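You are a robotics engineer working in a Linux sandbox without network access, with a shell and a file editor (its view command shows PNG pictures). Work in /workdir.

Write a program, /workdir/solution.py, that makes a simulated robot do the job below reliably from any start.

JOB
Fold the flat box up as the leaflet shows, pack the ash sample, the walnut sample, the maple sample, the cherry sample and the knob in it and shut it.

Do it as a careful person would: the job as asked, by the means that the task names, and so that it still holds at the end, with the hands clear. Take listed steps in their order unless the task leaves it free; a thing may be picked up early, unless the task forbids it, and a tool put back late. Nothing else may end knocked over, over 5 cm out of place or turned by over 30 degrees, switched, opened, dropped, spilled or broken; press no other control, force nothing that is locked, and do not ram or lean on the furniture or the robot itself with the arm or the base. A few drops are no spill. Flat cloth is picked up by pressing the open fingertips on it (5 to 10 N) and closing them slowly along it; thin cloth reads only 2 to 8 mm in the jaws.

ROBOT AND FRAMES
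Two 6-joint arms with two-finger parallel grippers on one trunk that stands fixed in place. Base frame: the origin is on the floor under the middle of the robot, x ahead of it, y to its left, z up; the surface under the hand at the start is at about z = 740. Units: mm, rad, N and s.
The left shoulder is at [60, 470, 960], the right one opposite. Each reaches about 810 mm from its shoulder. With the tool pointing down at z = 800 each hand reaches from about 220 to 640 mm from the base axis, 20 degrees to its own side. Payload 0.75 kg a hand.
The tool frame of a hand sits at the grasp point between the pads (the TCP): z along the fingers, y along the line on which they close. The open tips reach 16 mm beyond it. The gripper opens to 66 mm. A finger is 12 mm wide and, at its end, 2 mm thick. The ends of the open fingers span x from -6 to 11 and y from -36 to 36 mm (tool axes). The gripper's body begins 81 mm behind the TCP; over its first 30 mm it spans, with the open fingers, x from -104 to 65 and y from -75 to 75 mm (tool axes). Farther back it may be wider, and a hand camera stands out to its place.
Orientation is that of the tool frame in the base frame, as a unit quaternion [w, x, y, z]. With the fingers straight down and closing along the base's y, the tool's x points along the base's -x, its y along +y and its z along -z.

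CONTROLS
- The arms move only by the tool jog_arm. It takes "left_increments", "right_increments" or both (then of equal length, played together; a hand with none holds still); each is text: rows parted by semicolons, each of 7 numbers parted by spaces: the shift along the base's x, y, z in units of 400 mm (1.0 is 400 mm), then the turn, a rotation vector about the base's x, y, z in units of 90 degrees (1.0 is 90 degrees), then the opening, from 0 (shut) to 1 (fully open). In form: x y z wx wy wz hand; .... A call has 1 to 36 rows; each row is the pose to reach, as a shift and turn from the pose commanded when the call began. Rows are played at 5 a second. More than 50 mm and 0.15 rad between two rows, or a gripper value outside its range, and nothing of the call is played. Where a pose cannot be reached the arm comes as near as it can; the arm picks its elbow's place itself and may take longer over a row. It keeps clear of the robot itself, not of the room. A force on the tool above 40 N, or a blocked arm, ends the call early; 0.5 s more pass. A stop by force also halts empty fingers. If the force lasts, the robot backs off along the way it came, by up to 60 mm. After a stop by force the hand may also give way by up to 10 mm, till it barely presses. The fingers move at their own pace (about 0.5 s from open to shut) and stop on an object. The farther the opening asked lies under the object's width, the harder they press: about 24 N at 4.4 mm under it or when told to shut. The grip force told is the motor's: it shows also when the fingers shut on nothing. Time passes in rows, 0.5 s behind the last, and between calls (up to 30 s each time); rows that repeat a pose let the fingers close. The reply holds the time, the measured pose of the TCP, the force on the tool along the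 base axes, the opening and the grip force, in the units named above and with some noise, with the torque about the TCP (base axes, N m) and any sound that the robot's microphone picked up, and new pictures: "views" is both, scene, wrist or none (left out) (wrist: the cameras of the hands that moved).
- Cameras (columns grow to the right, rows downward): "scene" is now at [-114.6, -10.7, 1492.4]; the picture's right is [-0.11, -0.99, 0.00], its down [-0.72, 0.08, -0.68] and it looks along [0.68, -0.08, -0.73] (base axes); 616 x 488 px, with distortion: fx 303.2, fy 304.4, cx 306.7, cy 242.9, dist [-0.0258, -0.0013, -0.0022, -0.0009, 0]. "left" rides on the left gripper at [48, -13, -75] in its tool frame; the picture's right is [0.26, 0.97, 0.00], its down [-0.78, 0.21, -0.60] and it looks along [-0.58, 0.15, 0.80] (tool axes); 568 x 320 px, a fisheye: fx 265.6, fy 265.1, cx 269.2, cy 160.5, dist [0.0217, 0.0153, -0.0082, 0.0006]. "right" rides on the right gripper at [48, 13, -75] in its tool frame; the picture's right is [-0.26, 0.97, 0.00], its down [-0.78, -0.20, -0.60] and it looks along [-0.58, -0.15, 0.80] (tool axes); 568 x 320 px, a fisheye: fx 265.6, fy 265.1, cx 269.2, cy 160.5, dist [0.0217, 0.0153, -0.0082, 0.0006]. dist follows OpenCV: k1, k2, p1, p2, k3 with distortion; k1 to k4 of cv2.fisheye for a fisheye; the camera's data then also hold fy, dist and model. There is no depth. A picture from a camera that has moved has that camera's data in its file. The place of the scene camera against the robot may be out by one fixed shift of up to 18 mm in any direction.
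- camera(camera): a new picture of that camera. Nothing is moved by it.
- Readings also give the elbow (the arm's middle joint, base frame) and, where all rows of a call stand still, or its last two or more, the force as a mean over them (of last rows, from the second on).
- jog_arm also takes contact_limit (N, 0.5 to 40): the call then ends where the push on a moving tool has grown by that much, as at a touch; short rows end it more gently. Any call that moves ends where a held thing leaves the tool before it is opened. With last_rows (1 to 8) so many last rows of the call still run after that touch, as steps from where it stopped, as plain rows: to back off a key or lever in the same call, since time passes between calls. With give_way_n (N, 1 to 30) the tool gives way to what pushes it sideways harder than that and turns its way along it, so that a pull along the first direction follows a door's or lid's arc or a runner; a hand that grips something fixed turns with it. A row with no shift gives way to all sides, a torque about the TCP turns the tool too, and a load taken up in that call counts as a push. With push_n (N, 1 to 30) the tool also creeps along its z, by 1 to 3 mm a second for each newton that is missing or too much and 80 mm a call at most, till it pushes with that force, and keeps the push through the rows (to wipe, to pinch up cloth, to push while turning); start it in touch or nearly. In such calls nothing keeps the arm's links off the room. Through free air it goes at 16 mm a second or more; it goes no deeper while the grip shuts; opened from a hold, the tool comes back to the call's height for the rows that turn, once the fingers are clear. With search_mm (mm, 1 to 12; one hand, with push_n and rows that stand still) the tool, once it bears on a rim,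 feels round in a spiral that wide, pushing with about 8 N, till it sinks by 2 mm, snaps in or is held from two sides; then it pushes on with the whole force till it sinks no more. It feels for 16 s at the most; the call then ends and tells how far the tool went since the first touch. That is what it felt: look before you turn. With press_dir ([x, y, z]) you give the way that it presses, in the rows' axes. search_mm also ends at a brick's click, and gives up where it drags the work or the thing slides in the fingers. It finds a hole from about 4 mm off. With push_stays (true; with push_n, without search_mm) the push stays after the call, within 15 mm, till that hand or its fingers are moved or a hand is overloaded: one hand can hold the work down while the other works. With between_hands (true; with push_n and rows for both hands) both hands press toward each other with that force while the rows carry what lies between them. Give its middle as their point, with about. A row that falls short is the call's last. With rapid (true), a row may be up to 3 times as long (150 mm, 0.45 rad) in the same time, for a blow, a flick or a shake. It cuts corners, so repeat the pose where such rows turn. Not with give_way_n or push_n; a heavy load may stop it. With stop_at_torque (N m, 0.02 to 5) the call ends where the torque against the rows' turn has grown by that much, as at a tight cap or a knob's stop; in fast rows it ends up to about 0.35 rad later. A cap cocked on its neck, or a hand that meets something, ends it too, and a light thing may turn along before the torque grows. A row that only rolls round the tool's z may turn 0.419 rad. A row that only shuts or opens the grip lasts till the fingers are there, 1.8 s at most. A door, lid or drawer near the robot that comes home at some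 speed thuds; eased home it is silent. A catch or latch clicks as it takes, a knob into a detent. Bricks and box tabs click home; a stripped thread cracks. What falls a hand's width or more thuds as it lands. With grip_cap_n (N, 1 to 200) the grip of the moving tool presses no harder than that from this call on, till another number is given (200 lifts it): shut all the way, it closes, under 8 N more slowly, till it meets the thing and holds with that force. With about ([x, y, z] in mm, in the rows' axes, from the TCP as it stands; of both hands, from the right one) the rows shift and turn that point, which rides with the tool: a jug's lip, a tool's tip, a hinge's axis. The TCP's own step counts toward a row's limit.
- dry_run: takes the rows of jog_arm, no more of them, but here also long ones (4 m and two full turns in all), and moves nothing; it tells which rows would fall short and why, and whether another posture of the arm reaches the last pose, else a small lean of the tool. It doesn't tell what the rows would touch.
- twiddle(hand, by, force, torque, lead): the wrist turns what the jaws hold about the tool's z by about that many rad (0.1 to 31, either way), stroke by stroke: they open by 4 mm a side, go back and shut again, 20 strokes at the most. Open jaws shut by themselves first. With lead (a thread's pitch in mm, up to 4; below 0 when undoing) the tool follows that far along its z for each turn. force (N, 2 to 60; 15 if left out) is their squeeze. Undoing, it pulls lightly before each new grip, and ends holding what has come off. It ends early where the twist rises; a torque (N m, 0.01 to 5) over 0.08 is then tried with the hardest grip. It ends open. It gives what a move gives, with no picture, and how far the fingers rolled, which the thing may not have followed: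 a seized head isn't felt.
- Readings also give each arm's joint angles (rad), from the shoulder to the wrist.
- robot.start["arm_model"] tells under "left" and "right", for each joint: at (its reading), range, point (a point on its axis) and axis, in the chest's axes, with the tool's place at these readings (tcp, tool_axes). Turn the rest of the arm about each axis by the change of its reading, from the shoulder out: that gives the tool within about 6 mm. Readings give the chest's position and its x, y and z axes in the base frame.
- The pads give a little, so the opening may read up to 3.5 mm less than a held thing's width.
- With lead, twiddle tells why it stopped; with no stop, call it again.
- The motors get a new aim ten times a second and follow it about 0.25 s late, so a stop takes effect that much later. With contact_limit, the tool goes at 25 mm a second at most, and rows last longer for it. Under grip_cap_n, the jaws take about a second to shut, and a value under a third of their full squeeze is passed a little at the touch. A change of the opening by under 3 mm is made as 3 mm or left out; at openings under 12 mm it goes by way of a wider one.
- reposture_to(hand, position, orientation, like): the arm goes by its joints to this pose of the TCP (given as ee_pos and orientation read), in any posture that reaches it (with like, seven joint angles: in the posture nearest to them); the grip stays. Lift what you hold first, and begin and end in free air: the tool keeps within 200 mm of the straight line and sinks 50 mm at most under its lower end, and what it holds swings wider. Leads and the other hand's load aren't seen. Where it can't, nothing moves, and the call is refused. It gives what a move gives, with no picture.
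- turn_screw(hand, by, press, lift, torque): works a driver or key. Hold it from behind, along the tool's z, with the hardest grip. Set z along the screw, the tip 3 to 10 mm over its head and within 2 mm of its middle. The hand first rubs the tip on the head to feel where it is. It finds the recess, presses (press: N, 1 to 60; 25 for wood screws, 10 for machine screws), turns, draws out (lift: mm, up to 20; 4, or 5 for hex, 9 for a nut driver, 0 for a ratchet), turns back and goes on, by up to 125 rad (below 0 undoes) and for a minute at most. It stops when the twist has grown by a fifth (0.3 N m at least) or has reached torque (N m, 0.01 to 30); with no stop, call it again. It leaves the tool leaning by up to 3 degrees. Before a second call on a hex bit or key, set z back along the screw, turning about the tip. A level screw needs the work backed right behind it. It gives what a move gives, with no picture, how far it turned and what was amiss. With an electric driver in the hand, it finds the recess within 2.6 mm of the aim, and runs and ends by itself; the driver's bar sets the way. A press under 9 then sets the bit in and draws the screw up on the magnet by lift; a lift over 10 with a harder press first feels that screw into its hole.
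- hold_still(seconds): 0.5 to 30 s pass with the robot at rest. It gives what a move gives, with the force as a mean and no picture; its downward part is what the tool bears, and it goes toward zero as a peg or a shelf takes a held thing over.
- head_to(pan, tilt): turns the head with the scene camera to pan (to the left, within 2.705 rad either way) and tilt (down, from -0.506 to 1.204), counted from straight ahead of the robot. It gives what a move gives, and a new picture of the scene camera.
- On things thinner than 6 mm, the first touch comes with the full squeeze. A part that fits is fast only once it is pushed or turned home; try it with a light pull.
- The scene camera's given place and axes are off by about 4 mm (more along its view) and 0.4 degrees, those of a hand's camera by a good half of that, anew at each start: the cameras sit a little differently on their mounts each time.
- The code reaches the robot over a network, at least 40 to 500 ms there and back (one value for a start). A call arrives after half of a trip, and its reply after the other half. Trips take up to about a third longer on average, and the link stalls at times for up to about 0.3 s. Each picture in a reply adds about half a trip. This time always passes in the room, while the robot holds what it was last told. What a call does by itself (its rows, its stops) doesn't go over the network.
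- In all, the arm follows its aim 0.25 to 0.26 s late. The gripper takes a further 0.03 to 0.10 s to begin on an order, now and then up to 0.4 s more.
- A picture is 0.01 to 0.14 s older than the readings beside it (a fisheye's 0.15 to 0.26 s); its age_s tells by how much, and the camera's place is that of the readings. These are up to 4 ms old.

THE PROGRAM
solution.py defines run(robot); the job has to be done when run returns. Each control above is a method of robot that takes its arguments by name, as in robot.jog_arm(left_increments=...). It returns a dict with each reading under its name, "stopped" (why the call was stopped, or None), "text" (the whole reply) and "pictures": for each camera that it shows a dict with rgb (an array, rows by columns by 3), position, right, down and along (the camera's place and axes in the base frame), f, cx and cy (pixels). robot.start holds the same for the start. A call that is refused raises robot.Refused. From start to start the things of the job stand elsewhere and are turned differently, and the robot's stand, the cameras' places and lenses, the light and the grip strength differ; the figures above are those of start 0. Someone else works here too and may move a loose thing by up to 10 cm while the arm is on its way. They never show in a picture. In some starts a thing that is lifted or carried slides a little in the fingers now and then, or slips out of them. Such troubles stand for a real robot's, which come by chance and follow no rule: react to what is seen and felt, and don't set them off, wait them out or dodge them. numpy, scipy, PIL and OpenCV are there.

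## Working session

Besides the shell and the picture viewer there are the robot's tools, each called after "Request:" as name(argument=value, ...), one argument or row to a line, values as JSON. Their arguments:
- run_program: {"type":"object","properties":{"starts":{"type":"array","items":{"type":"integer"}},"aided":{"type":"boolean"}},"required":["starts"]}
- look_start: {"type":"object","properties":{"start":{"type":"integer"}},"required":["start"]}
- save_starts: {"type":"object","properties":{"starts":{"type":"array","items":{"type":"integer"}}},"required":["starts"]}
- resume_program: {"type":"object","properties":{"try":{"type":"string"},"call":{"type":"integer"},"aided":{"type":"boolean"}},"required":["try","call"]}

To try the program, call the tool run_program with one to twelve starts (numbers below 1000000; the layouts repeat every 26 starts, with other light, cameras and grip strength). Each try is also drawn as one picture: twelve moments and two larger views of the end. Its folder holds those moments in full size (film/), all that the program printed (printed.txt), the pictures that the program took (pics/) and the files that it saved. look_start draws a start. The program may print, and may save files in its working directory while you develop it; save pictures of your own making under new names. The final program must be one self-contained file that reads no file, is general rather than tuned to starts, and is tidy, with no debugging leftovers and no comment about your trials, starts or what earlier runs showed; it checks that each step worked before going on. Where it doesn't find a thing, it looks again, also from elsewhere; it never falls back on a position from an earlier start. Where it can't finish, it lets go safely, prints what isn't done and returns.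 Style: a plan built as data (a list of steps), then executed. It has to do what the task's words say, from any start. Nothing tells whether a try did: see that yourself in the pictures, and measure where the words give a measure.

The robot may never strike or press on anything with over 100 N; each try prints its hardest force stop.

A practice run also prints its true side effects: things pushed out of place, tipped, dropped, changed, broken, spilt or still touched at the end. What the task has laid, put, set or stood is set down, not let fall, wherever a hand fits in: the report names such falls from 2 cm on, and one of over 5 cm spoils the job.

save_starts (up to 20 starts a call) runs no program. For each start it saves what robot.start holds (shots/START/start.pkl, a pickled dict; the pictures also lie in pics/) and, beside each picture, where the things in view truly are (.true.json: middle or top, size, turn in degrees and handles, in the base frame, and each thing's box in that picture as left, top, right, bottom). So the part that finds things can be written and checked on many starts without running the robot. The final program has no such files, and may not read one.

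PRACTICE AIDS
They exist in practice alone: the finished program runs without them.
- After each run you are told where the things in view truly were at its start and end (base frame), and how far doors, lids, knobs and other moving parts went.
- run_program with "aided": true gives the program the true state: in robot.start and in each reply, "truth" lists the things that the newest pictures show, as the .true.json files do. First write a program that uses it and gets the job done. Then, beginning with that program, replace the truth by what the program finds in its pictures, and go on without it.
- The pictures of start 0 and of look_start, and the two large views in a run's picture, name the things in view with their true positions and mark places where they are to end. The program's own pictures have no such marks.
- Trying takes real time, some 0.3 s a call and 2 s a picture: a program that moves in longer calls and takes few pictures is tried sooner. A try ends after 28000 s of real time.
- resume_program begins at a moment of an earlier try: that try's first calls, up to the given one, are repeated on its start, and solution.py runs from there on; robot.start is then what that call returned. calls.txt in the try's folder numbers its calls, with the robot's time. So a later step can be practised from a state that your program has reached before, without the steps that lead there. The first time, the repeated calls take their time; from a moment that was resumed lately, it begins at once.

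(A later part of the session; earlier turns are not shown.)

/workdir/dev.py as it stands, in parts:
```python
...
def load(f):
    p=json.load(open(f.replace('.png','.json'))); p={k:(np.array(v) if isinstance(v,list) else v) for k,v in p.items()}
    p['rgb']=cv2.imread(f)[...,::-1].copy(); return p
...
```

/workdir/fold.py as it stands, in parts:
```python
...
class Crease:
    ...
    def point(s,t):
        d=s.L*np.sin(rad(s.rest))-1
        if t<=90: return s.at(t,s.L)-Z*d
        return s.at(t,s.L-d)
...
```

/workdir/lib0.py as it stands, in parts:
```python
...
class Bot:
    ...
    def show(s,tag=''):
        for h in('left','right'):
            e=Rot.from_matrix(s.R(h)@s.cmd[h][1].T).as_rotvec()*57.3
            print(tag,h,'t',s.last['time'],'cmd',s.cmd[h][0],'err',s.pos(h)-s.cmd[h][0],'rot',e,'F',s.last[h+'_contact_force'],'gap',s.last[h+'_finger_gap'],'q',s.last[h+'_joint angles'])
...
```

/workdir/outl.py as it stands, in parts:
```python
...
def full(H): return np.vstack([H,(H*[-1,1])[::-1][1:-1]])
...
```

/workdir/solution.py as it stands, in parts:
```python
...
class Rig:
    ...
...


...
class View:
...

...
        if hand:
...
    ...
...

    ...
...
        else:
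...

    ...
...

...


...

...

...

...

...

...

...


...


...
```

View /workdir/pics/m.png

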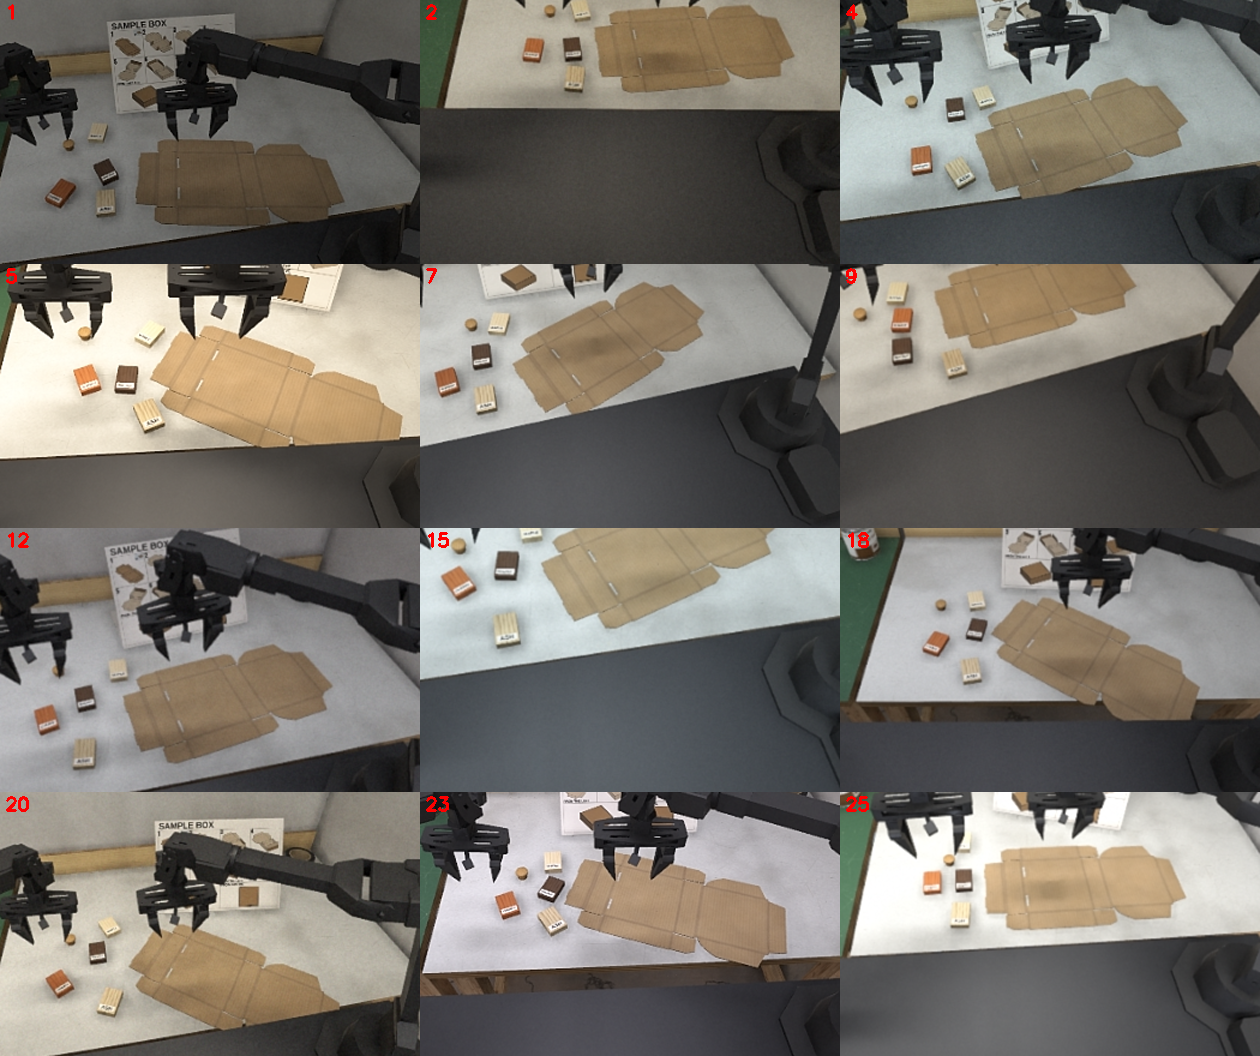

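```bash
cd /workdir && mkdir -p src
cat > src/p1.py <<'EOF'
"""Fold a flat mailer box, pack four wood samples and a knob in it, and shut it.

The program finds the blank, calibrates both arms against its outline, clears a place to work,
and then runs PLAN. Card springs back, so every crease that has to stand is bent well past its
angle. Each step looks first, checks its result, and is tried again after a setback.

Lengths are in mm, forces in N, joint angles in rad and all other angles in degrees. The box has
its own axes: u across it, away from the robot, and v from the lid toward the front wall.
"""
import re
from collections import namedtuple

import cv2
import numpy as np
from scipy.spatial import cKDTree
from scipy.spatial.transform import Rotation

X, Y, Z = np.eye(3)
NO_FORCE = np.zeros(3)
TABLE = 740.0


class Setback(Exception):
    """A step did not go as planned."""


# ---------------------------------------------------------------- geometry

def sin(angle):
    return np.sin(np.radians(angle))


def cos(angle):
    return np.cos(np.radians(angle))


def heading(v):
    return np.degrees(np.arctan2(v[1], v[0]))


def wrap(angle, period=360):
    return (angle + period / 2) % period - period / 2


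def norm(v):
    return np.linalg.norm(v, axis=-1)


def unit(v):
    return v / np.maximum(norm(v), 1e-9)[..., None]


def spin(vector):
    """The matrix of a rotation vector in rad."""
    return cv2.Rodrigues(np.array(vector, float))[0]


def about(axis, angle):
    return spin(axis * np.radians(angle))


def turn(end, start):
    """The rotation vector that takes one orientation to another."""
    return Rotation.from_matrix(end @ start.T).as_rotvec()


def frame(fingers, closing):
    """The tool's axes from the way its fingers point and the line on which they close."""
    z = unit(fingers)
    y = unit(closing - z * (closing @ z))
    return np.column_stack([np.cross(y, z), y, z])


def pointing(azimuth, tilt=0, roll=0):
    """A tool whose fingers point toward an azimuth, tilted from straight down."""
    return about(Z, azimuth) @ about(Y, 180 - tilt) @ about(Z, roll)


def leaning(closing, side, tilt, toe=0, roll=1):
    """A tool that leans to one side; toe turns its tips toward the closing direction."""
    z = -Z * cos(tilt) - side * sin(tilt)
    return frame(z * cos(toe) + closing * sin(toe), roll * (closing * cos(toe) - z * sin(toe)))


# ---------------------------------------------------------------- the things

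def mirrored(half):
    return half + [(-u, v) for u, v in half[::-1]]


def box_layout():
    """Each panel of the blank: its parent, a point on its crease, its outward way, its outline."""
    panels = {
        "base": (None, None, None, mirrored([(91.5, 91.5), (91.5, -91.5)])),
        "front wall": ("base", (0, 91.5), (0, 1), mirrored([(90, 142.5), (90, 91.5)])),
        "wall top": ("front wall", (0, 142.5), (0, 1), mirrored([(89, 150), (89, 142.5)])),
        "inner wall": ("wall top", (0, 150), (0, 1), mirrored([(86.1, 198.5), (88.5, 150)])),
        "back wall": ("base", (0, -91.5), (0, -1), mirrored([(90, -91.5), (90, -142.8)])),
        "lid": ("back wall", (0, -142.8), (0, -1), mirrored([(87, -142.8), (87, -316)])),
        "flap": ("lid", (0, -316), (0, -1), mirrored([(81.5, -316), (70, -357.8)]))}
    side = [(91.5, 88.3), (142.5, 88.3), (142.5, -88.3), (91.5, -88.3)]
    ear = [(95.5, 88.3), (95.5, 147.8), (130.4, 147.8), (140.5, 127.5), (140.5, 88.3)]
    wing = [(87, -147.2), (104.4, -157.3), (116.6, -172.1), (129.3, -196.2), (129.3, -292.2),
            (87, -314.5)]
    tab = [(33, 198.5), (33, 201.5), (67, 201.5), (67, 198.5)]
    for name, s in (("near", -1), ("far", 1)):
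        panels[f"{name} side"] = ("base", (91.5 * s, 0), (s, 0), np.multiply(side, (s, 1)))
        panels[f"{name} wing"] = ("lid", (87 * s, 0), (s, 0), np.multiply(wing, (s, 1)))
        panels[f"{name} tab"] = ("inner wall", (0, 198.5), (0, 1), np.multiply(tab, (s, 1)))
        for end, t in (("front", 1), ("back", -1)):
            panels[f"{name} {end} ear"] = (f"{name} side", (0, 88.3 * t), (0, t),
                                           np.multiply(ear, (s, t)))
    return panels


PANELS = box_layout()


class Prism:
    """A convex outline with a thickness, with points along its rims and over its top."""

    def __init__(self, outline, thickness, spacing):
        corners = np.array(outline, float)
        sides = np.roll(corners, -1, axis=0) - corners
        normals = unit(sides[:, ::-1] * [1, -1])
        normals *= np.sign(((corners - corners.mean(0)) * normals).sum(1))[:, None]
        half = thickness / 2
        self.normals = np.vstack([np.c_[normals, np.zeros(len(corners))], Z, -Z])
        self.offsets = np.r_[(corners * normals).sum(1), half, half]
        rim = [(*(corner + side * (k + 0.5) / n), z, *unit(side), 0)
               for corner, side in zip(corners, sides)
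               for n in [max(1, int(norm(side) / spacing))] for k in range(n) for z in (half, -half)]
        self.rim, self.along = np.hsplit(np.array(rim), 2)
        axes = [np.arange(lo + spacing / 2, hi, spacing * 2) for lo, hi in
                zip(corners.min(0), corners.max(0))]
        grid = np.array([(u, v, half) for u in axes[0] for v in axes[1]]).reshape(-1, 3)
        self.top = grid[(grid @ self.normals[:-2].T < self.offsets[:-2]).all(1)]

    def hit(self, origin, rays):
        """Which rays, in the prism's own axes, pass through it."""
        slope = rays @ self.normals.T + 1e-12
        depth = (self.offsets - self.normals @ origin) / slope
        entry = np.where(slope < 0, depth, 0).max(1)
        return np.maximum(entry, 0) < np.where(slope > 0, depth, np.inf).min(1)


class Body:
    """Prisms that lie on the table at a pose: x, y and yaw."""
    warmth = 0.11

    def __init__(self, name, prisms):
        self.name, self.prisms = name, prisms
        self.pose, self.angles, self.floor = np.zeros(3), {}, TABLE

    @property
    def axes(self):
        return about(Z, self.pose[2])

    def at(self, u, v, height=0):
        return np.array([*self.pose[:2], self.floor]) + self.axes @ [u, v, height]

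    def local(self, point):
        return (point - self.at(0, 0)) @ self.axes

    def hit(self, origin, rays, names=None):
        hit = np.zeros(len(rays), bool)
        for name, (axes, shift) in self.places().items():
            if names is None or name in names:
                hit |= self.prisms[name].hit((origin - shift) @ axes, rays @ axes)
        return hit

    def rims(self):
        """Points along all rims, and the way each rim runs there."""
        placed = [(self.prisms[name], *place) for name, place in self.places().items()]
        return (np.vstack([shift + prism.rim @ axes.T for prism, axes, shift in placed]),
                np.vstack([prism.along @ axes.T for prism, axes, shift in placed]))

    def surface(self):
        return np.vstack([shift + self.prisms[name].top @ axes.T
                          for name, (axes, shift) in self.places().items()])


class Box(Body):
    def __init__(self):
        super().__init__("box", {name: Prism(panel[3], 3, 6) for name, panel in PANELS.items()})
        self.angles = dict.fromkeys(PANELS, 0.0)

    def places(self):
        places = {"base": (self.axes, self.at(0, 0, 1.5))}
        for name, (parent, crease, outward, _) in PANELS.items():
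            if parent:
                axes, shift = places[parent]
                fold = about(np.array([outward[1], -outward[0], 0.0]), self.angles[name])
                crease = np.array([*crease, 0.0])
                places[name] = (axes @ fold, shift + axes @ (crease - fold @ crease))
        return places

    def swept(self, angle):
        """The way from the back crease along a panel that has been raised by this angle."""
        return -self.axes[:, 1] * cos(angle) + Z * sin(angle)

    def on_lid(self, back, lid, distance):
        """The point of the lid at a distance from its crease, for given angles of both creases."""
        return self.at(0, -91.5, 1.5) + 51.3 * self.swept(back) + distance * self.swept(back + lid)


class Thing(Body):
    """A sample or the knob. Its u axis is its long way; the fingers close across that."""
    warmth = 0.05

    def __init__(self, name, length, width, height):
        self.length, self.width, self.height = length, width, height
        self.round = length == width
        outline = mirrored([(length / 2, width / 2), (length / 2, -width / 2)])
        if self.round:
            outline = [(width / 2 * cos(a), width / 2 * sin(a)) for a in range(0, 360, 15)]
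        super().__init__(name, {name: Prism(outline, height, 3)})

    def places(self):
        return {self.name: (self.axes, self.at(0, 0, self.height / 2))}


EOF
cat > src/p2.py <<'EOF'
# ---------------------------------------------------------------- the arms

SIDE = {"left": 1, "right": -1}
LOWEST = np.array([-3.054, -1.815, 0.035, -3.054, -1.832, -3.054])
HIGHEST = np.array([3.054, 1.221, 3.106, 3.054, 2.199, 3.054])
UPPER_ARM, FOREARM, HAND = np.array([59.5, 0, 300]), 300.0, 199.8
TIP = np.array([2.5, 0, 16])
STIFFNESS = np.array([65, 265, 227, 15, 72, 10])        # of the joints, N m / rad
LAG = np.array([5.5, 11, 7.5, 3, 2, 4.5]) / 1000        # behind a command, from friction
SAG = np.array([0, -17, -9, 0, -3, 0]) / 1000           # command that offsets the arm's weight
FULL_GAP = 66

# How far off the readings may be: joint offsets, a shift and a turn in the base frame, and the
# shift and turn of the hand's camera on its mount.
ARM_DOUBT = np.repeat([0.02, 0.04, 8, 0.012, 2.5, 0.004], 3)


def shoulder(name):
    return np.array([60, 470 * SIDE[name], 960.0])


def forward(name, q):
    """The TCP and the tool's axes at joint angles q."""
    s = -SIDE[name]
    axes = spin(Z * s * q[0]) @ spin(Y * q[1])
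    elbow = shoulder(name) + axes @ UPPER_ARM
    axes = axes @ spin(Y * q[2])
    wrist = elbow + axes[:, 2] * FOREARM
    axes = axes @ spin(Z * s * q[3]) @ spin(Y * q[4]) @ spin(Z * s * q[5])
    return wrist + axes[:, 2] * HAND, axes


def inverse(name, tcp, axes):
    """Joint angles for a pose, with the wrist bent down; None beyond the arm's reach."""
    s = -SIDE[name]
    w = tcp - HAND * axes[:, 2] - shoulder(name)
    upper, offset = norm(UPPER_ARM), np.arctan2(UPPER_ARM[0], UPPER_ARM[2])
    c = (w @ w - upper ** 2 - FOREARM ** 2) / (2 * upper * FOREARM)
    if abs(c) > 1:
        return None
    waist, bend = np.arctan2(w[1], w[0]), np.arccos(c)
    lift = (np.arctan2(norm(w[:2]), w[2]) - offset
            - np.arctan2(FOREARM * np.sin(bend), upper + FOREARM * c))
    m = (spin(Z * waist) @ spin(Y * (lift + bend + offset))).T @ axes
    return np.array([s * waist, lift, bend + offset, s * np.arctan2(m[1, 2], m[0, 2]),
                     np.arccos(np.clip(m[2, 2], -1, 1)), s * np.arctan2(m[2, 1], -m[2, 0])])


def true_pose(name, q, errors):
    tcp, axes = forward(name, q + errors[:6])
    return tcp + errors[6:9], spin(errors[9:12]) @ axes


def jacobian(place, q):
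    return np.array([place(q + step) - place(q) for step in np.eye(6) * 1e-4]).T * 1e4


def block(*spans):
    """Points on the faces of a block."""
    ticks = [np.linspace(lo, hi, int(np.ceil((hi - lo) / 12)) + 1) for lo, hi in spans]
    points = np.array(np.meshgrid(*ticks)).reshape(3, -1).T
    return points[np.any([np.isin(points[:, i], spans[i]) for i in range(3)], axis=0)]


GRIPPER = np.vstack([block((-25, 25), (-75, 75), (-119, -72)),
                     block((25, 65), (-30, 30), (-105, -72)),
                     block((-104, -25), (-28, 28), (-150, -100)),
                     block((-35, 35), (-35, 35), (-200, -119))])
FINGER = np.array([(x, y, 16 - d) for d in (0, 4, 9, 16, 24, 34, 46, 60, 74, 88)
                   for x in np.linspace(-2.5 - min(d, 50) * 0.49, 7.5 + min(d, 60) * 0.22, 3)
                   for y in (0, 2 + min(d, 50) * 0.49)])

Row = namedtuple("Row", "tcp axes gap q")


class Hand:
    """Queues rows for one arm. Its targets are true places of the fingertips: between them
    (finger 0), or at the inner face of one finger (1 or -1, along the tool's y)."""

    def __init__(self, name, reply):
        self.name, self.errors = name, np.zeros(18)
        self.rows, self.sag, self.lag = [], SAG.copy(), np.zeros(6)
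        self.read(reply)
        self.q, self.gap, self.force = self.measured, self.width, NO_FORCE
        self.command = forward(name, self.q)

    def read(self, reply):
        q = np.delete(np.array(reply[f"{self.name}_joint angles"]), 2)
        miss = reply[f"{self.name}_ee_pos"] - forward(self.name, q)[0]
        self.measured = q + np.linalg.pinv(jacobian(lambda a: forward(self.name, a)[0], q)) @ miss
        self.width = reply[f"{self.name}_finger_gap"]

    def pose(self, q, finger=0, gap=0):
        tcp, axes = true_pose(self.name, q, self.errors)
        return tcp + axes @ (TIP + Y * finger * gap / 2), axes

    def aim(self, finger=0):
        return self.pose(self.q, finger, self.gap)

    def now(self, finger=0):
        return self.pose(self.measured, finger, self.width)[0]

    def push(self):
        """The force that the fingertips exert, judged by how far they trail their aim."""
        moves = jacobian(lambda q: self.pose(q)[0], self.q)
        compliance = moves @ (moves / STIFFNESS).T / 1000
        return self.force + np.linalg.solve(compliance, self.aim()[0] - self.now())

    def solve(self, point, axes, finger=0, gap=0):
        tcp = point - axes @ (TIP + Y * finger * gap / 2) - self.errors[6:9]
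        q = inverse(self.name, tcp, spin(-self.errors[9:12]) @ axes)
        if q is None or ((q - self.errors[:6] - LOWEST) * (HIGHEST - q + self.errors[:6]) < 0).any():
            raise Setback(f"the {self.name} hand cannot reach {point.round()}")
        return q - self.errors[:6]

    def reaches(self, point, axes):
        """Whether the arm takes this pose with room to spare."""
        try:
            q = self.solve(point, axes)
        except Setback:
            return False
        return q[1] < 1.15 and q[2] > 0.5 and 0.25 < q[4] < 2.1 and np.abs(q[[3, 5]]).max() < 2.9

    def outline(self, q, gap):
        """Points on the gripper, and points along the middle of the arm's links."""
        tcp, axes = true_pose(self.name, q, self.errors)
        finger = FINGER + Y * gap / 2
        root = shoulder(self.name)
        elbow = root + spin(-Z * SIDE[self.name] * q[0]) @ spin(Y * q[1]) @ UPPER_ARM
        links = np.vstack([np.linspace(tcp - HAND * axes[:, 2], elbow, 16),
                           np.linspace(elbow, root, 10)])
        return tcp + np.vstack([finger, finger * [1, -1, 1], GRIPPER]) @ axes.T, links

    def queue(self, q, gap, force, finger=0):
        """One row, commanded so far beyond q that the soft joints exert the force there."""
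        self.lag = np.clip(self.lag + (q - self.q) / 0.002, -1, 1)
        self.q, self.gap, self.force = q, gap, force
        command = q + self.sag + LAG * self.lag
        if force.any():
            command += force @ jacobian(lambda a: self.pose(a, finger, gap)[0], q) / STIFFNESS / 1000
        self.rows.append(Row(*forward(self.name, command), gap, q))

    def line(self, point=None, axes=None, gap=None, force=None, finger=0, step=8, rows=1):
        """Straight to a pose, gap and force; what is left out stays as it is."""
        (point0, axes0), gap0, force0 = self.aim(finger), self.gap, self.force
        shift = np.zeros(3) if point is None else point - point0
        twist = np.zeros(3) if axes is None else turn(axes, axes0)
        gap, force = gap0 if gap is None else gap, force0 if force is None else force
        rows = int(np.ceil(max(rows, norm(shift) / step, norm(twist) * 100 / min(step, 12))))
        for t in np.arange(1, rows + 1) / rows:
            opening = gap0 + (gap - gap0) * t
            q = self.solve(point0 + shift * t, spin(twist * t) @ axes0, finger, opening)
            self.queue(q, opening, force0 + (force - force0) * t, finger)

    def by(self, shift, **how):
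        self.line(self.aim()[0] + shift, **how)

    def swing(self, point, axes, gap=None, finger=0):
        """By the joints to a pose."""
        gap = self.gap if gap is None else gap
        self.sweep(self.solve(point, axes, finger, gap), gap)

    def sweep(self, q, gap):
        start = self.q
        poses = [forward(self.name, a) for a in np.linspace(start, q, 11)]
        rows = max(max(norm(a[0] - b[0]) / 4, norm(turn(a[1], b[1])) / 0.0125)
                   for a, b in zip(poses, poses[1:]))
        for a in np.linspace(start, q, int(max(rows, np.abs(q - start).max() / 0.2)) + 2)[1:]:
            self.queue(a, gap, NO_FORCE)


class Rig:
    """Plays the queued rows of both hands and keeps track of what has been commanded."""

    def __init__(self, robot):
        self.robot = robot
        self.left, self.right = self.hands = [Hand(name, robot.start) for name in SIDE]
        self.clicks = 0

    def take(self, reply):
        for hand in self.hands:
            hand.read(reply)
        self.clicks += sum(line.count("click") for line in reply["text"].splitlines()
                           if line.startswith("heard"))

    def room(self, rows):
        """The distance between the two arms."""
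        (a, links_a), (b, links_b) = [hand.outline(row.q, row.gap)
                                      for hand, row in zip(self.hands, rows)]
        a, links_a = cKDTree(a), cKDTree(links_a)
        return min(a.query(b)[0].min(), a.query(links_b)[0].min() - 40,
                   links_a.query(b)[0].min() - 40, links_a.query(links_b)[0].min() - 80)

    def play(self, hold=1, settle=False, **options):
        """With settle, the hands end in free air, and learn how far they rest off their aim."""
        moving = [hand for hand in self.hands if hand.rows]
        queues = [hand.rows or [Row(*hand.command, hand.gap, hand.q)] for hand in self.hands]
        count = max(len(queue) for queue in queues) + hold
        todo = [[queue[min(k, len(queue) - 1)] for queue in queues] for k in range(count)]
        for hand in moving:
            hand.rows = []
        if min(self.room(rows) for rows in todo[::-3]) < 2:
            raise Setback("the arms would meet")
        named = moving
        while todo:
            todo = self.divided(todo)
            part, todo = todo[:36], todo[36:]
            reply = self.send(part, named, options)
            if reply["stopped"]:
                self.yielded()
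                if "held thing" not in reply["stopped"]:
                    raise Setback(reply["stopped"])
                row = int(re.search(r"row (\d+)", reply["stopped"] + " row 1").group(1))
                done = min(row, len(part)) - 1
                todo, named = [part[done]] + part[done:] + todo, self.hands
        for hand in moving:
            if norm(hand.aim()[0] - hand.now()) > 45:
                raise Setback(f"the {hand.name} hand did not get where it was sent")
            if settle:
                hand.sag += (hand.q - hand.measured) * [0.8, 0.8, 0.8, 0.4, 0.6, 0.4]

    def divided(self, todo):
        """The same path in rows that are short enough for the robot."""
        short, before = [], [hand.command for hand in self.hands]
        for rows in todo:
            steps = [(a[0], a[1], b.tcp - a[0], turn(b.axes, a[1]), b) for a, b in zip(before, rows)]
            n = int(max(max(norm(step[2]) / 48, norm(step[3]) / 0.145) for step in steps)) + 1
            short += [[row._replace(tcp=tcp + shift * k / n, axes=spin(twist * k / n) @ axes)
                       for tcp, axes, shift, twist, row in steps] for k in range(1, n + 1)]
            before = rows
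        return short

    def send(self, part, named, options):
        increments = {}
        for hand, rows in zip(self.hands, zip(*part)):
            if hand in named:
                tcp, axes = hand.command
                table = [[*(row.tcp - tcp) / 400, *turn(row.axes, axes) / (np.pi / 2),
                          np.clip(row.gap / FULL_GAP, 0, 1)] for row in rows]
                increments[f"{hand.name}_increments"] = "; ".join(
                    " ".join(f"{value:.5f}" for value in line) for line in table)
                hand.command = rows[-1][:2]
        reply = self.robot.jog_arm(**increments, **options)
        self.take(reply)
        return reply

    def yielded(self):
        """A stop leaves both arms commanded to where they were, and those in the air sink a little."""
        for hand in self.hands:
            sunk = np.minimum(hand.sag + LAG, 0) * [0, 1, 1, 0, 0, 0] * (hand.force[2] > -8)
            hand.command = forward(hand.name, hand.measured + sunk)

    def home(self):
        """Both arms by their joints to poses clear of the table, which fixes their commands anew."""
        for hand in self.hands:
            tcp, axes = np.array([330, 330 * SIDE[hand.name], 1050.0]), pointing(0)
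            q = inverse(hand.name, tcp, axes)
            self.take(self.robot.reposture_to(
                hand=hand.name, position=tcp.tolist(), like=np.insert(q, 2, 0).tolist(),
                orientation=np.roll(Rotation.from_matrix(axes).as_quat(), 1).tolist()))
            hand.rows, hand.sag, hand.force = [], SAG.copy(), NO_FORCE
            hand.command, hand.q = (tcp, axes), q - SAG


EOF
cat > src/p3.py <<'EOF'
# ---------------------------------------------------------------- seeing

SCENE_DOUBT = np.repeat([10, 0.007], 3)     # shift and turn of the scene camera


class View:
    """A picture, balanced so that the table is white, with the place of its camera."""

    def __init__(self, picture, hand=None, errors=None):
        self.lens, self.hand = picture, hand
        self.errors = hand.errors if hand else errors
        self.told = (np.array(picture["position"], float),
                     np.column_stack([picture[axis] for axis in ("right", "down", "along")]))
        if hand:
            self.q = hand.measured
            tcp, axes = forward(hand.name, self.q)
            self.told = (self.told[0] - tcp) @ axes, axes.T @ self.told[1]
        self.slack = np.zeros(6)
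        self.slack_doubt = np.repeat([0.8, 0.003] if hand else [1.2, 0.0005], 3)
        self.place()
        self.balance(cv2.GaussianBlur(picture["rgb"].astype(np.float32), (0, 0), 0.7))

    def place(self):
        """Works out the camera's pose from the known errors, and this picture's own slack."""
        errors, (eye, axes) = self.errors, self.told
        eye, axes = eye + errors[-6:-3], spin(errors[-3:]) @ axes
        if self.hand:
            tcp, tool = true_pose(self.hand.name, self.q, errors)
            eye, axes = tcp + tool @ eye, tool @ axes
        self.eye, self.axes = eye - axes @ self.slack[:3], axes @ spin(-self.slack[3:])

    def balance(self, rgb):
        pixels = np.mgrid[0:rgb.shape[1]:4, 0:rgb.shape[0]:4].reshape(2, -1).T
        rays = self.rays(pixels)
        x, y, _ = (self.eye + rays * ((TABLE - self.eye[2]) / np.minimum(rays[:, 2:], -1e-3))).T
        colours = rgb[pixels[:, 1], pixels[:, 0]]
        colours = np.vstack([colours[(np.abs(x - 460) < 190) & (np.abs(y + 150) < 500)], [1, 1, 1]])
        level = np.percentile(colours[:, 2], 97)
        white = colours[colours[:, 2] >= 0.76 * level]
        unclipped = white[white.max(1) < 250]
        white = unclipped if len(unclipped) > 30 else white
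        self.rgb = rgb / (np.median(white / white[:, 2:], axis=0) * level).astype(np.float32)

    def pixels(self, points):
        """Where points in the camera's own axes show."""
        (x, y, z), k = np.moveaxis(points, -1, 0), self.lens["dist"]
        if self.lens["model"] == "fisheye":
            radius = np.hypot(x, y) + 1e-9
            angle = np.minimum(np.arctan2(radius, z), 1.6)
            scale = angle * np.polyval([*k[3::-1], 1], angle ** 2) / radius
            a, b = x * scale, y * scale
        else:
            x, y = x / np.maximum(z, 1), y / np.maximum(z, 1)
            r2 = x * x + y * y
            scale = 1 + r2 * (k[0] + r2 * k[1])
            a = x * scale + 2 * k[2] * x * y + k[3] * (r2 + 2 * x * x)
            b = y * scale + 2 * k[3] * x * y + k[2] * (r2 + 2 * y * y)
        return np.stack([a * self.lens["f"] + self.lens["cx"],
                         b * self.lens["fy"] + self.lens["cy"]], axis=-1)

    def project(self, points):
        return self.pixels((points - self.eye) @ self.axes)

    def rays(self, pixels):
        lens = self.lens
        if len(pixels) == 0:
            return np.zeros((0, 3))
        matrix = np.array([[lens["f"], 0, lens["cx"]], [0, lens["fy"], lens["cy"]], [0, 0, 1]])
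        undistort = cv2.fisheye.undistortPoints if lens["model"] == "fisheye" else cv2.undistortPoints
        flat = undistort(np.array(pixels, float).reshape(-1, 1, 2), matrix, np.array(lens["dist"]))
        return np.c_[flat[:, 0], np.ones(len(flat))] @ self.axes.T

    def inside(self, pixels, margin=0):
        return ((pixels >= margin) & (pixels < np.array(self.rgb.shape[1::-1]) - 1 - margin)).all(-1)

    def evidence(self, body):
        """A map that is 1 where the body's material shows, -1 on the table, and 0 on the arms."""
        return np.subtract(*classify(self.rgb, body.warmth), dtype=np.float32)

    def sample(self, image, points):
        pixels = self.project(points)
        inside = self.inside(pixels)
        index = np.rint(pixels * inside[..., None]).astype(int)
        return image[index[..., 1], index[..., 0]] * inside


def classify(rgb, warmth):
    """Which balanced colours are card or wood, and which are the table."""
    red, blue = rgb[..., 0], rgb[..., 2]
    warm = (red - blue) / (red + blue + 0.02)
    return (warm > warmth) & (red > 0.17), (np.abs(warm) < 0.7 * warmth) & (blue > 0.42)


def edges(view, body, reach):
    """Looks for the body's silhouette up to reach pixels from where it should be.

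    Returns the rim points that were found, their pixels, the silhouette's normals there, and
    the number of points at which the picture plainly disagrees."""
    points, along = body.rims()
    pixels = view.project(points)
    normals = unit((view.project(points + along) - pixels)[:, ::-1] * [1, -1])
    index = np.nonzero(view.inside(pixels, 4))[0]

    def covered(offset):
        return body.hit(view.eye, view.rays(pixels[index] + normals[index] * offset))

    ahead, behind = covered(0.2), covered(-0.2)
    normals[index[ahead]] *= -1
    index = index[ahead != behind]
    index = index[~covered(4) & covered(-3)]
    pixels, normals = pixels[index], normals[index]
    if len(index) == 0:
        return index, pixels, normals, 0
    offsets = np.arange(-reach - 3, reach + 3.1, 0.5)
    lines = (pixels[:, None] + normals[:, None] * offsets[:, None]).astype(np.float32)
    colours = cv2.remap(view.rgb, lines[..., 0], lines[..., 1], cv2.INTER_LINEAR)
    material, table = classify(colours, body.warmth)
    tint = colours[..., 0] - colours[..., 2]
    drop = tint[:, 4:-8] - tint[:, 8:-4]
    before, here, after = drop[:, :-2], drop[:, 1:-1], drop[:, 2:]
    valid = (here >= before) & (here > after) & material[:, 2:-12] & table[:, 13:-1]
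    best = np.argmax(here * valid / (1 + (offsets[7:-7] / reach) ** 2), axis=1)
    row = np.arange(len(index))
    found = valid[row, best] & (here[row, best] > 0.02)
    bulge = np.minimum(before - 2 * here + after, -1e-9)[row, best]
    shift = offsets[7:-7][best] + 0.25 * (before - after)[row, best] / bulge
    wrong = ~found & (table[:, :6].all(1) | material[:, -6:].all(1))
    return index[found], (pixels + normals * shift[:, None])[found], normals[found], wrong.sum()


def adjust(views, body, unknowns, reaches):
    """Fits the body's silhouette to the pictures.

    An unknown is an array or dict, a key into it, and how far its value may be off. Returns how
    many points of each picture agree with the result, and how many disagree."""
    start = np.array([store[key] for store, key, _ in unknowns], float)
    doubt = np.concatenate([[u[2] for u in unknowns]] + [view.slack_doubt for view in views])
    count = len(unknowns)

    def in_cameras(found):
        points = body.rims()[0]
        for view in views:
            view.place()
        return np.vstack([(points[f[0]] - view.eye) @ view.axes for view, f in zip(views, found)])

    for reach in reaches:
        found = [edges(view, body, reach if view.hand else min(reach, 2 + reach / 4)) for view in views]
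        points = in_cameras(found)
        parts = np.split(np.arange(len(points)), np.cumsum([len(f[0]) for f in found])[:-1])
        miss, slopes = np.zeros(len(points)), np.zeros((len(points), 3))
        matrix = np.zeros((len(points), len(doubt)))
        for k, (view, part, (_, pixels, normals, _)) in enumerate(zip(views, parts, found)):
            across = [((view.pixels(points[part] + step) - pixels) * normals).sum(1)
                      for step in (0, X, Y, Z)]
            miss[part], slopes[part] = across[0], np.transpose(across[1:] - across[0])
            matrix[part, count + 6 * k:count + 6 * k + 6] = np.c_[
                slopes[part], np.cross(points[part], slopes[part])] * view.slack_doubt
        for k, (store, key, spread) in enumerate(unknowns):
            store[key] += spread / 100
            matrix[:, k] = ((in_cameras(found) - points) * slopes).sum(1) * 100
            store[key] -= spread / 100
        now = np.concatenate([[store[key] for store, key, _ in unknowns] - start]
                             + [view.slack for view in views]) / doubt
        step = np.zeros(len(doubt))
        for scale in np.geomspace(reach / 2, max(0.5, reach / 8), 6):
            weighted = matrix.T / (1 + ((miss + matrix @ step) / scale) ** 2) / (scale + 0.5) ** 2
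            step = -np.linalg.solve(weighted @ matrix + np.eye(len(step)), weighted @ miss + now)
        miss, step = miss + matrix @ step, step * doubt
        for (store, key, _), change in zip(unknowns, step):
            store[key] += change
        for view, change in zip(views, step[count:].reshape(-1, 6)):
            view.slack += change
            view.place()
    agree = np.array([(np.abs(miss[part]) < 1.2).sum() for part in parts])
    return agree, np.array([len(part) + f[3] for part, f in zip(parts, found)]) - agree


def pose_unknowns(body, shift=15, yaw=6):
    return [(body.pose, 0, shift), (body.pose, 1, shift), (body.pose, 2, yaw)]


def search(views, body, spans, step, yaws, hide=()):
    """Moves the body to the pose on a grid that fits the pictures best; returns its score.

    Small things must also have table around them, and what is in hide does not count."""
    points = body.local(body.surface())
    points = points[::len(points) // 200 + 1]
    weights = np.full(len(points), 1 / len(points))
    if isinstance(body, Thing):
        rim = body.local(body.rims()[0])[::6]
        ring = (rim * (1 + 22 / np.array([body.length, body.width, 1]))) * [1, 1, 0] + Z * body.height / 2
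        points, weights = np.vstack([points, ring]), np.r_[weights, np.full(len(ring), -1 / len(ring))] / 2
    grid = np.array(np.meshgrid(*[np.arange(lo, hi + 1, step) for lo, hi in spans], body.floor))
    grid = grid.reshape(3, -1).T
    scores = np.zeros((len(yaws), len(grid)))
    for view in views:
        image = view.evidence(body)
        for other in hide:
            pixels = np.argwhere(image > 0)
            image[tuple(pixels[other.hit(view.eye, view.rays(pixels[:, ::-1]))].T)] = -1
        for score, yaw in zip(scores, yaws):
            score += view.sample(image, grid[:, None] + points @ about(Z, yaw).T) @ weights
    k, n = np.unravel_index(scores.argmax(), scores.shape)
    body.pose[:] = *grid[n, :2], yaws[k]
    return scores[k, n] / len(views)


def around(body, shift):
    return [(value - shift, value + shift) for value in body.pose[:2]]


def align(view, box):
    """Turns an uncalibrated hand camera about its TCP till the blank shows where it should."""
    points = box.surface()[::3]
    image = cv2.GaussianBlur(view.evidence(box), (0, 0), 2)
    rim = box.rims()[0][::4]
    ring = rim + unit(rim - box.at(0, -80, 1.5)) * 20
    ring = ring[~np.any([box.hit(point + Z * 50, -Z[None]) for point in ring], axis=1)]
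    tcp = view.hand.pose(view.q)[0]
    best = np.zeros(3)
    for size in (0.035, 0.012):
        twists = best + size * (np.indices((7, 7, 7)).reshape(3, -1).T - 3)
        turns = Rotation.from_rotvec(-twists).as_matrix().transpose(0, 2, 1)
        on, off = [view.sample(image, tcp + (p - tcp) @ turns).mean(1) for p in (points, ring)]
        best = twists[(on - off / 2 - norm(twists) / 5).argmax()]
    view.slack[3:] = -best @ view.axes
    view.slack[:3] = -np.cross(best, view.eye - tcp) @ view.axes
    view.place()


def hinge_angle(views, box, panel, angles):
    """Of the angles that explain the pictures best, the one nearest to the expected angle."""
    expected = box.angles[panel]
    carried = [panel]
    for name, (parent, *_) in PANELS.items():
        if parent in carried:
            carried.append(name)
    scores = np.zeros(len(angles))
    for view in views:
        image = view.evidence(box)
        image[::2] *= view.hand is None
        stride = 3 if view.hand else 1
        pixels = np.argwhere(image[::stride, ::stride]) * stride
        rays = view.rays(pixels[:, ::-1])
        reach = box.at(0, -80) - view.eye
        near = norm(np.cross(unit(rays), reach)) < 320
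        rays, values = rays[near], image[tuple(pixels[near].T)]
        free = ~box.hit(view.eye, rays, set(PANELS) - set(carried))
        for k, box.angles[panel] in enumerate(angles):
            scores[k] += values[free] @ box.hit(view.eye, rays[free], carried)
    good = np.array(angles)[scores >= scores.max() - 0.08 * np.ptp(scores) - 8]
    box.angles[panel] = float(np.clip(expected, good.min(), good.max()))
    return box.angles[panel]


EOF
cat > build.sh <<'EOF'
#!/bin/sh
cd /workdir; cat src/p1.py src/p2.py src/p3.py src/p4.py "$@" > solution.py
EOF
chmod +x build.sh; touch src/p4.py; ./build.sh
cat > tv1.py <<'EOF'
from solution import *
import pickle,json,glob,time
np.set_printoptions(precision=1,suppress=True,linewidth=200)
ims=[]
for s in range(26):
    st=pickle.load(open(f'shots/{s}/start.pkl','rb')); T={t['name']:t for t in json.load(open(glob.glob(f'shots/{s}/pics/*scene.true.json')[0]))['things']}
    t0=time.time(); v=View(st['pictures']['scene'],errors=np.zeros(6)); box=Box()
    sc=search([v],box,[(280,600),(-420,60)],14,np.arange(-60,61,6)); c=box.pose.copy(); a=adjust([v],box,pose_unknowns(box,30,10),(16,8,4,3))
    t=T['flat box']; e=box.pose-[*t['centre'][:2],wrap(t['yaw']+180)]; line=f'{s} {sc:.2f} {a[0]}/{a[1]} err {e} |'
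    found=[box]; tr=np.array([t['centre'][:2] for n,t in T.items() if 'sample' in n or n=='knob'])+e[:2]
    for th in [Thing(f's{k}',70,48,18) for k in range(4)]+[Thing('knob',34,34,27)]:
        sc=search([v],th,[(250,680),(-130,330)],6,[0] if th.round else np.arange(-90,90,15),found); found.append(th); line+=f' {sc:.2f}/{norm(tr-th.pose[:2]).min():.0f}'
    print(line,'%.1fs'%(time.time()-t0))
    if s in (1,2,4,5,7,9,12,15,18,20,23,25):
        im=(v.evidence(found[1])*100+128).astype(np.uint8); im=cv2.cvtColor(im,cv2.COLOR_GRAY2BGR)
        for b in found:
            for p in v.project(b.rims()[0]).round().astype(int): cv2.circle(im,tuple(map(int,p)),0,(0,0,255))
        c=v.project(np.array([430,-100,740.])).astype(int); ims.append(im[c[1]-90:c[1]+90,c[0]-170:c[0]+170])
cv2.imwrite('pics/m.png',np.vstack([np.hstack(ims[i:i+3]) for i in range(0,12,3)]))
EOF
python3 tv1.py
```

```text
0 0.93 [287]/[3] err [-8.4 -0.7  0.1] | 0.93/6 0.89/4 0.85/2 0.37/60 0.69/4 3.3s
1 0.97 [256]/[4] err [12.6  1.2 -0.1] | 0.93/1 0.90/7 0.88/3 0.85/4 0.81/4 3.0s
2 0.97 [286]/[0] err [ 5.1  1.8 -0.3] | 0.90/1 0.89/5 0.75/3 0.72/5 0.75/16 3.9s
3 0.96 [268]/[5] err [5.4 7.4 0.1] | 0.95/2 0.87/4 0.86/4 0.80/2 0.79/3 3.6s
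4 0.97 [254]/[4] err [ -7.7 -12.5  -0.2] | 0.92/5 0.91/3 0.84/2 0.79/2 0.79/2 3.6s
5 0.90 [175]/[16] err [ 7.1  3.2 -0.1] | 0.84/6 0.81/3 0.81/5 0.69/18 0.54/52 4.0s
6 0.98 [258]/[14] err [11.2  4.6 -0.3] | 0.84/4 0.81/13 0.79/1 0.73/17 0.85/3 3.4s
7 0.94 [282]/[2] err [-0.5  7.3 -0.1] | 0.94/3 0.93/3 0.91/4 0.81/3 0.75/15 3.1s
8 0.95 [242]/[4] err [-5.8  4.6 -0.2] | 0.92/5 0.85/2 0.83/4 0.73/4 0.79/23 3.0s
9 0.98 [285]/[0] err [ 9.4 -3.4 -0.2] | 0.92/2 0.80/5 0.75/7 0.69/14 0.84/2 3.3s
10 0.90 [271]/[0] err [ 2.7 -1.  -0. ] | 0.94/1 0.89/4 0.88/3 0.73/5 0.88/3 3.3s
11 1.00 [258]/[26] err [12.6 -2.6 -1.1] | 0.91/7 0.89/4 0.83/4 0.74/4 0.77/6 3.2s
12 0.94 [290]/[1] err [ 4.8 12.7  0.2] | 0.92/4 0.92/2 0.89/1 0.74/2 0.82/15 3.1s
13 0.92 [231]/[2] err [6.3 6.7 0.4] | 0.93/2 0.88/5 0.83/4 0.71/2 0.88/8 3.9s
14 0.90 [165]/[23] err [14.8  1.8  0.2] | 0.88/1 0.88/5 0.76/1 0.75/6 0.86/6 3.7s
15 0.96 [259]/[1] err [-1.6  6.3 -0.6] | 0.90/5 0.88/4 0.84/4 0.80/4 0.81/8 3.2s
16 0.98 [249]/[11] err [17.4  0.4  0.2] | 0.90/5 0.88/4 0.82/4 0.78/1 0.75/10 3.0s
17 0.97 [221]/[4] err [-1.1 14.3 -0.5] | 0.92/4 0.88/7 0.86/2 0.84/1 0.84/2 3.3s
18 0.94 [183]/[28] err [ 8.1  5.7 -0.5] | 0.93/3 0.90/4 0.85/7 0.81/2 0.81/9 3.4s
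19 0.99 [247]/[1] err [ 5.4 10.1  0.1] | 0.98/3 0.90/3 0.81/3 0.80/8 0.61/8 3.4s
20 0.82 [177]/[4] err [12.4 -2.  -0.7] | 0.87/1 0.87/3 0.85/4 0.71/2 0.79/15 3.2s
21 0.94 [291]/[1] err [-7.8  4.9 -0.4] | 0.86/2 0.84/5 0.84/3 0.76/0 0.82/6 3.6s
22 0.95 [254]/[3] err [8.4 0.9 0.6] | 0.95/2 0.93/3 0.87/3 0.79/1 0.74/21 3.4s
23 0.93 [221]/[22] err [ -4.9 -11.4  -0.3] | 0.89/2 0.87/6 0.81/2 0.79/4 0.79/1 3.3s
24 1.00 [247]/[35] err [ 6.9 -8.2 -0.8] | 0.92/4 0.87/4 0.87/4 0.82/8 0.75/2 3.5s
25 0.96 [286]/[1] err [ 5.6 -6.  -0.4] | 0.88/1 0.83/2 0.74/3 0.50/21 0.41/145 3.1s
```

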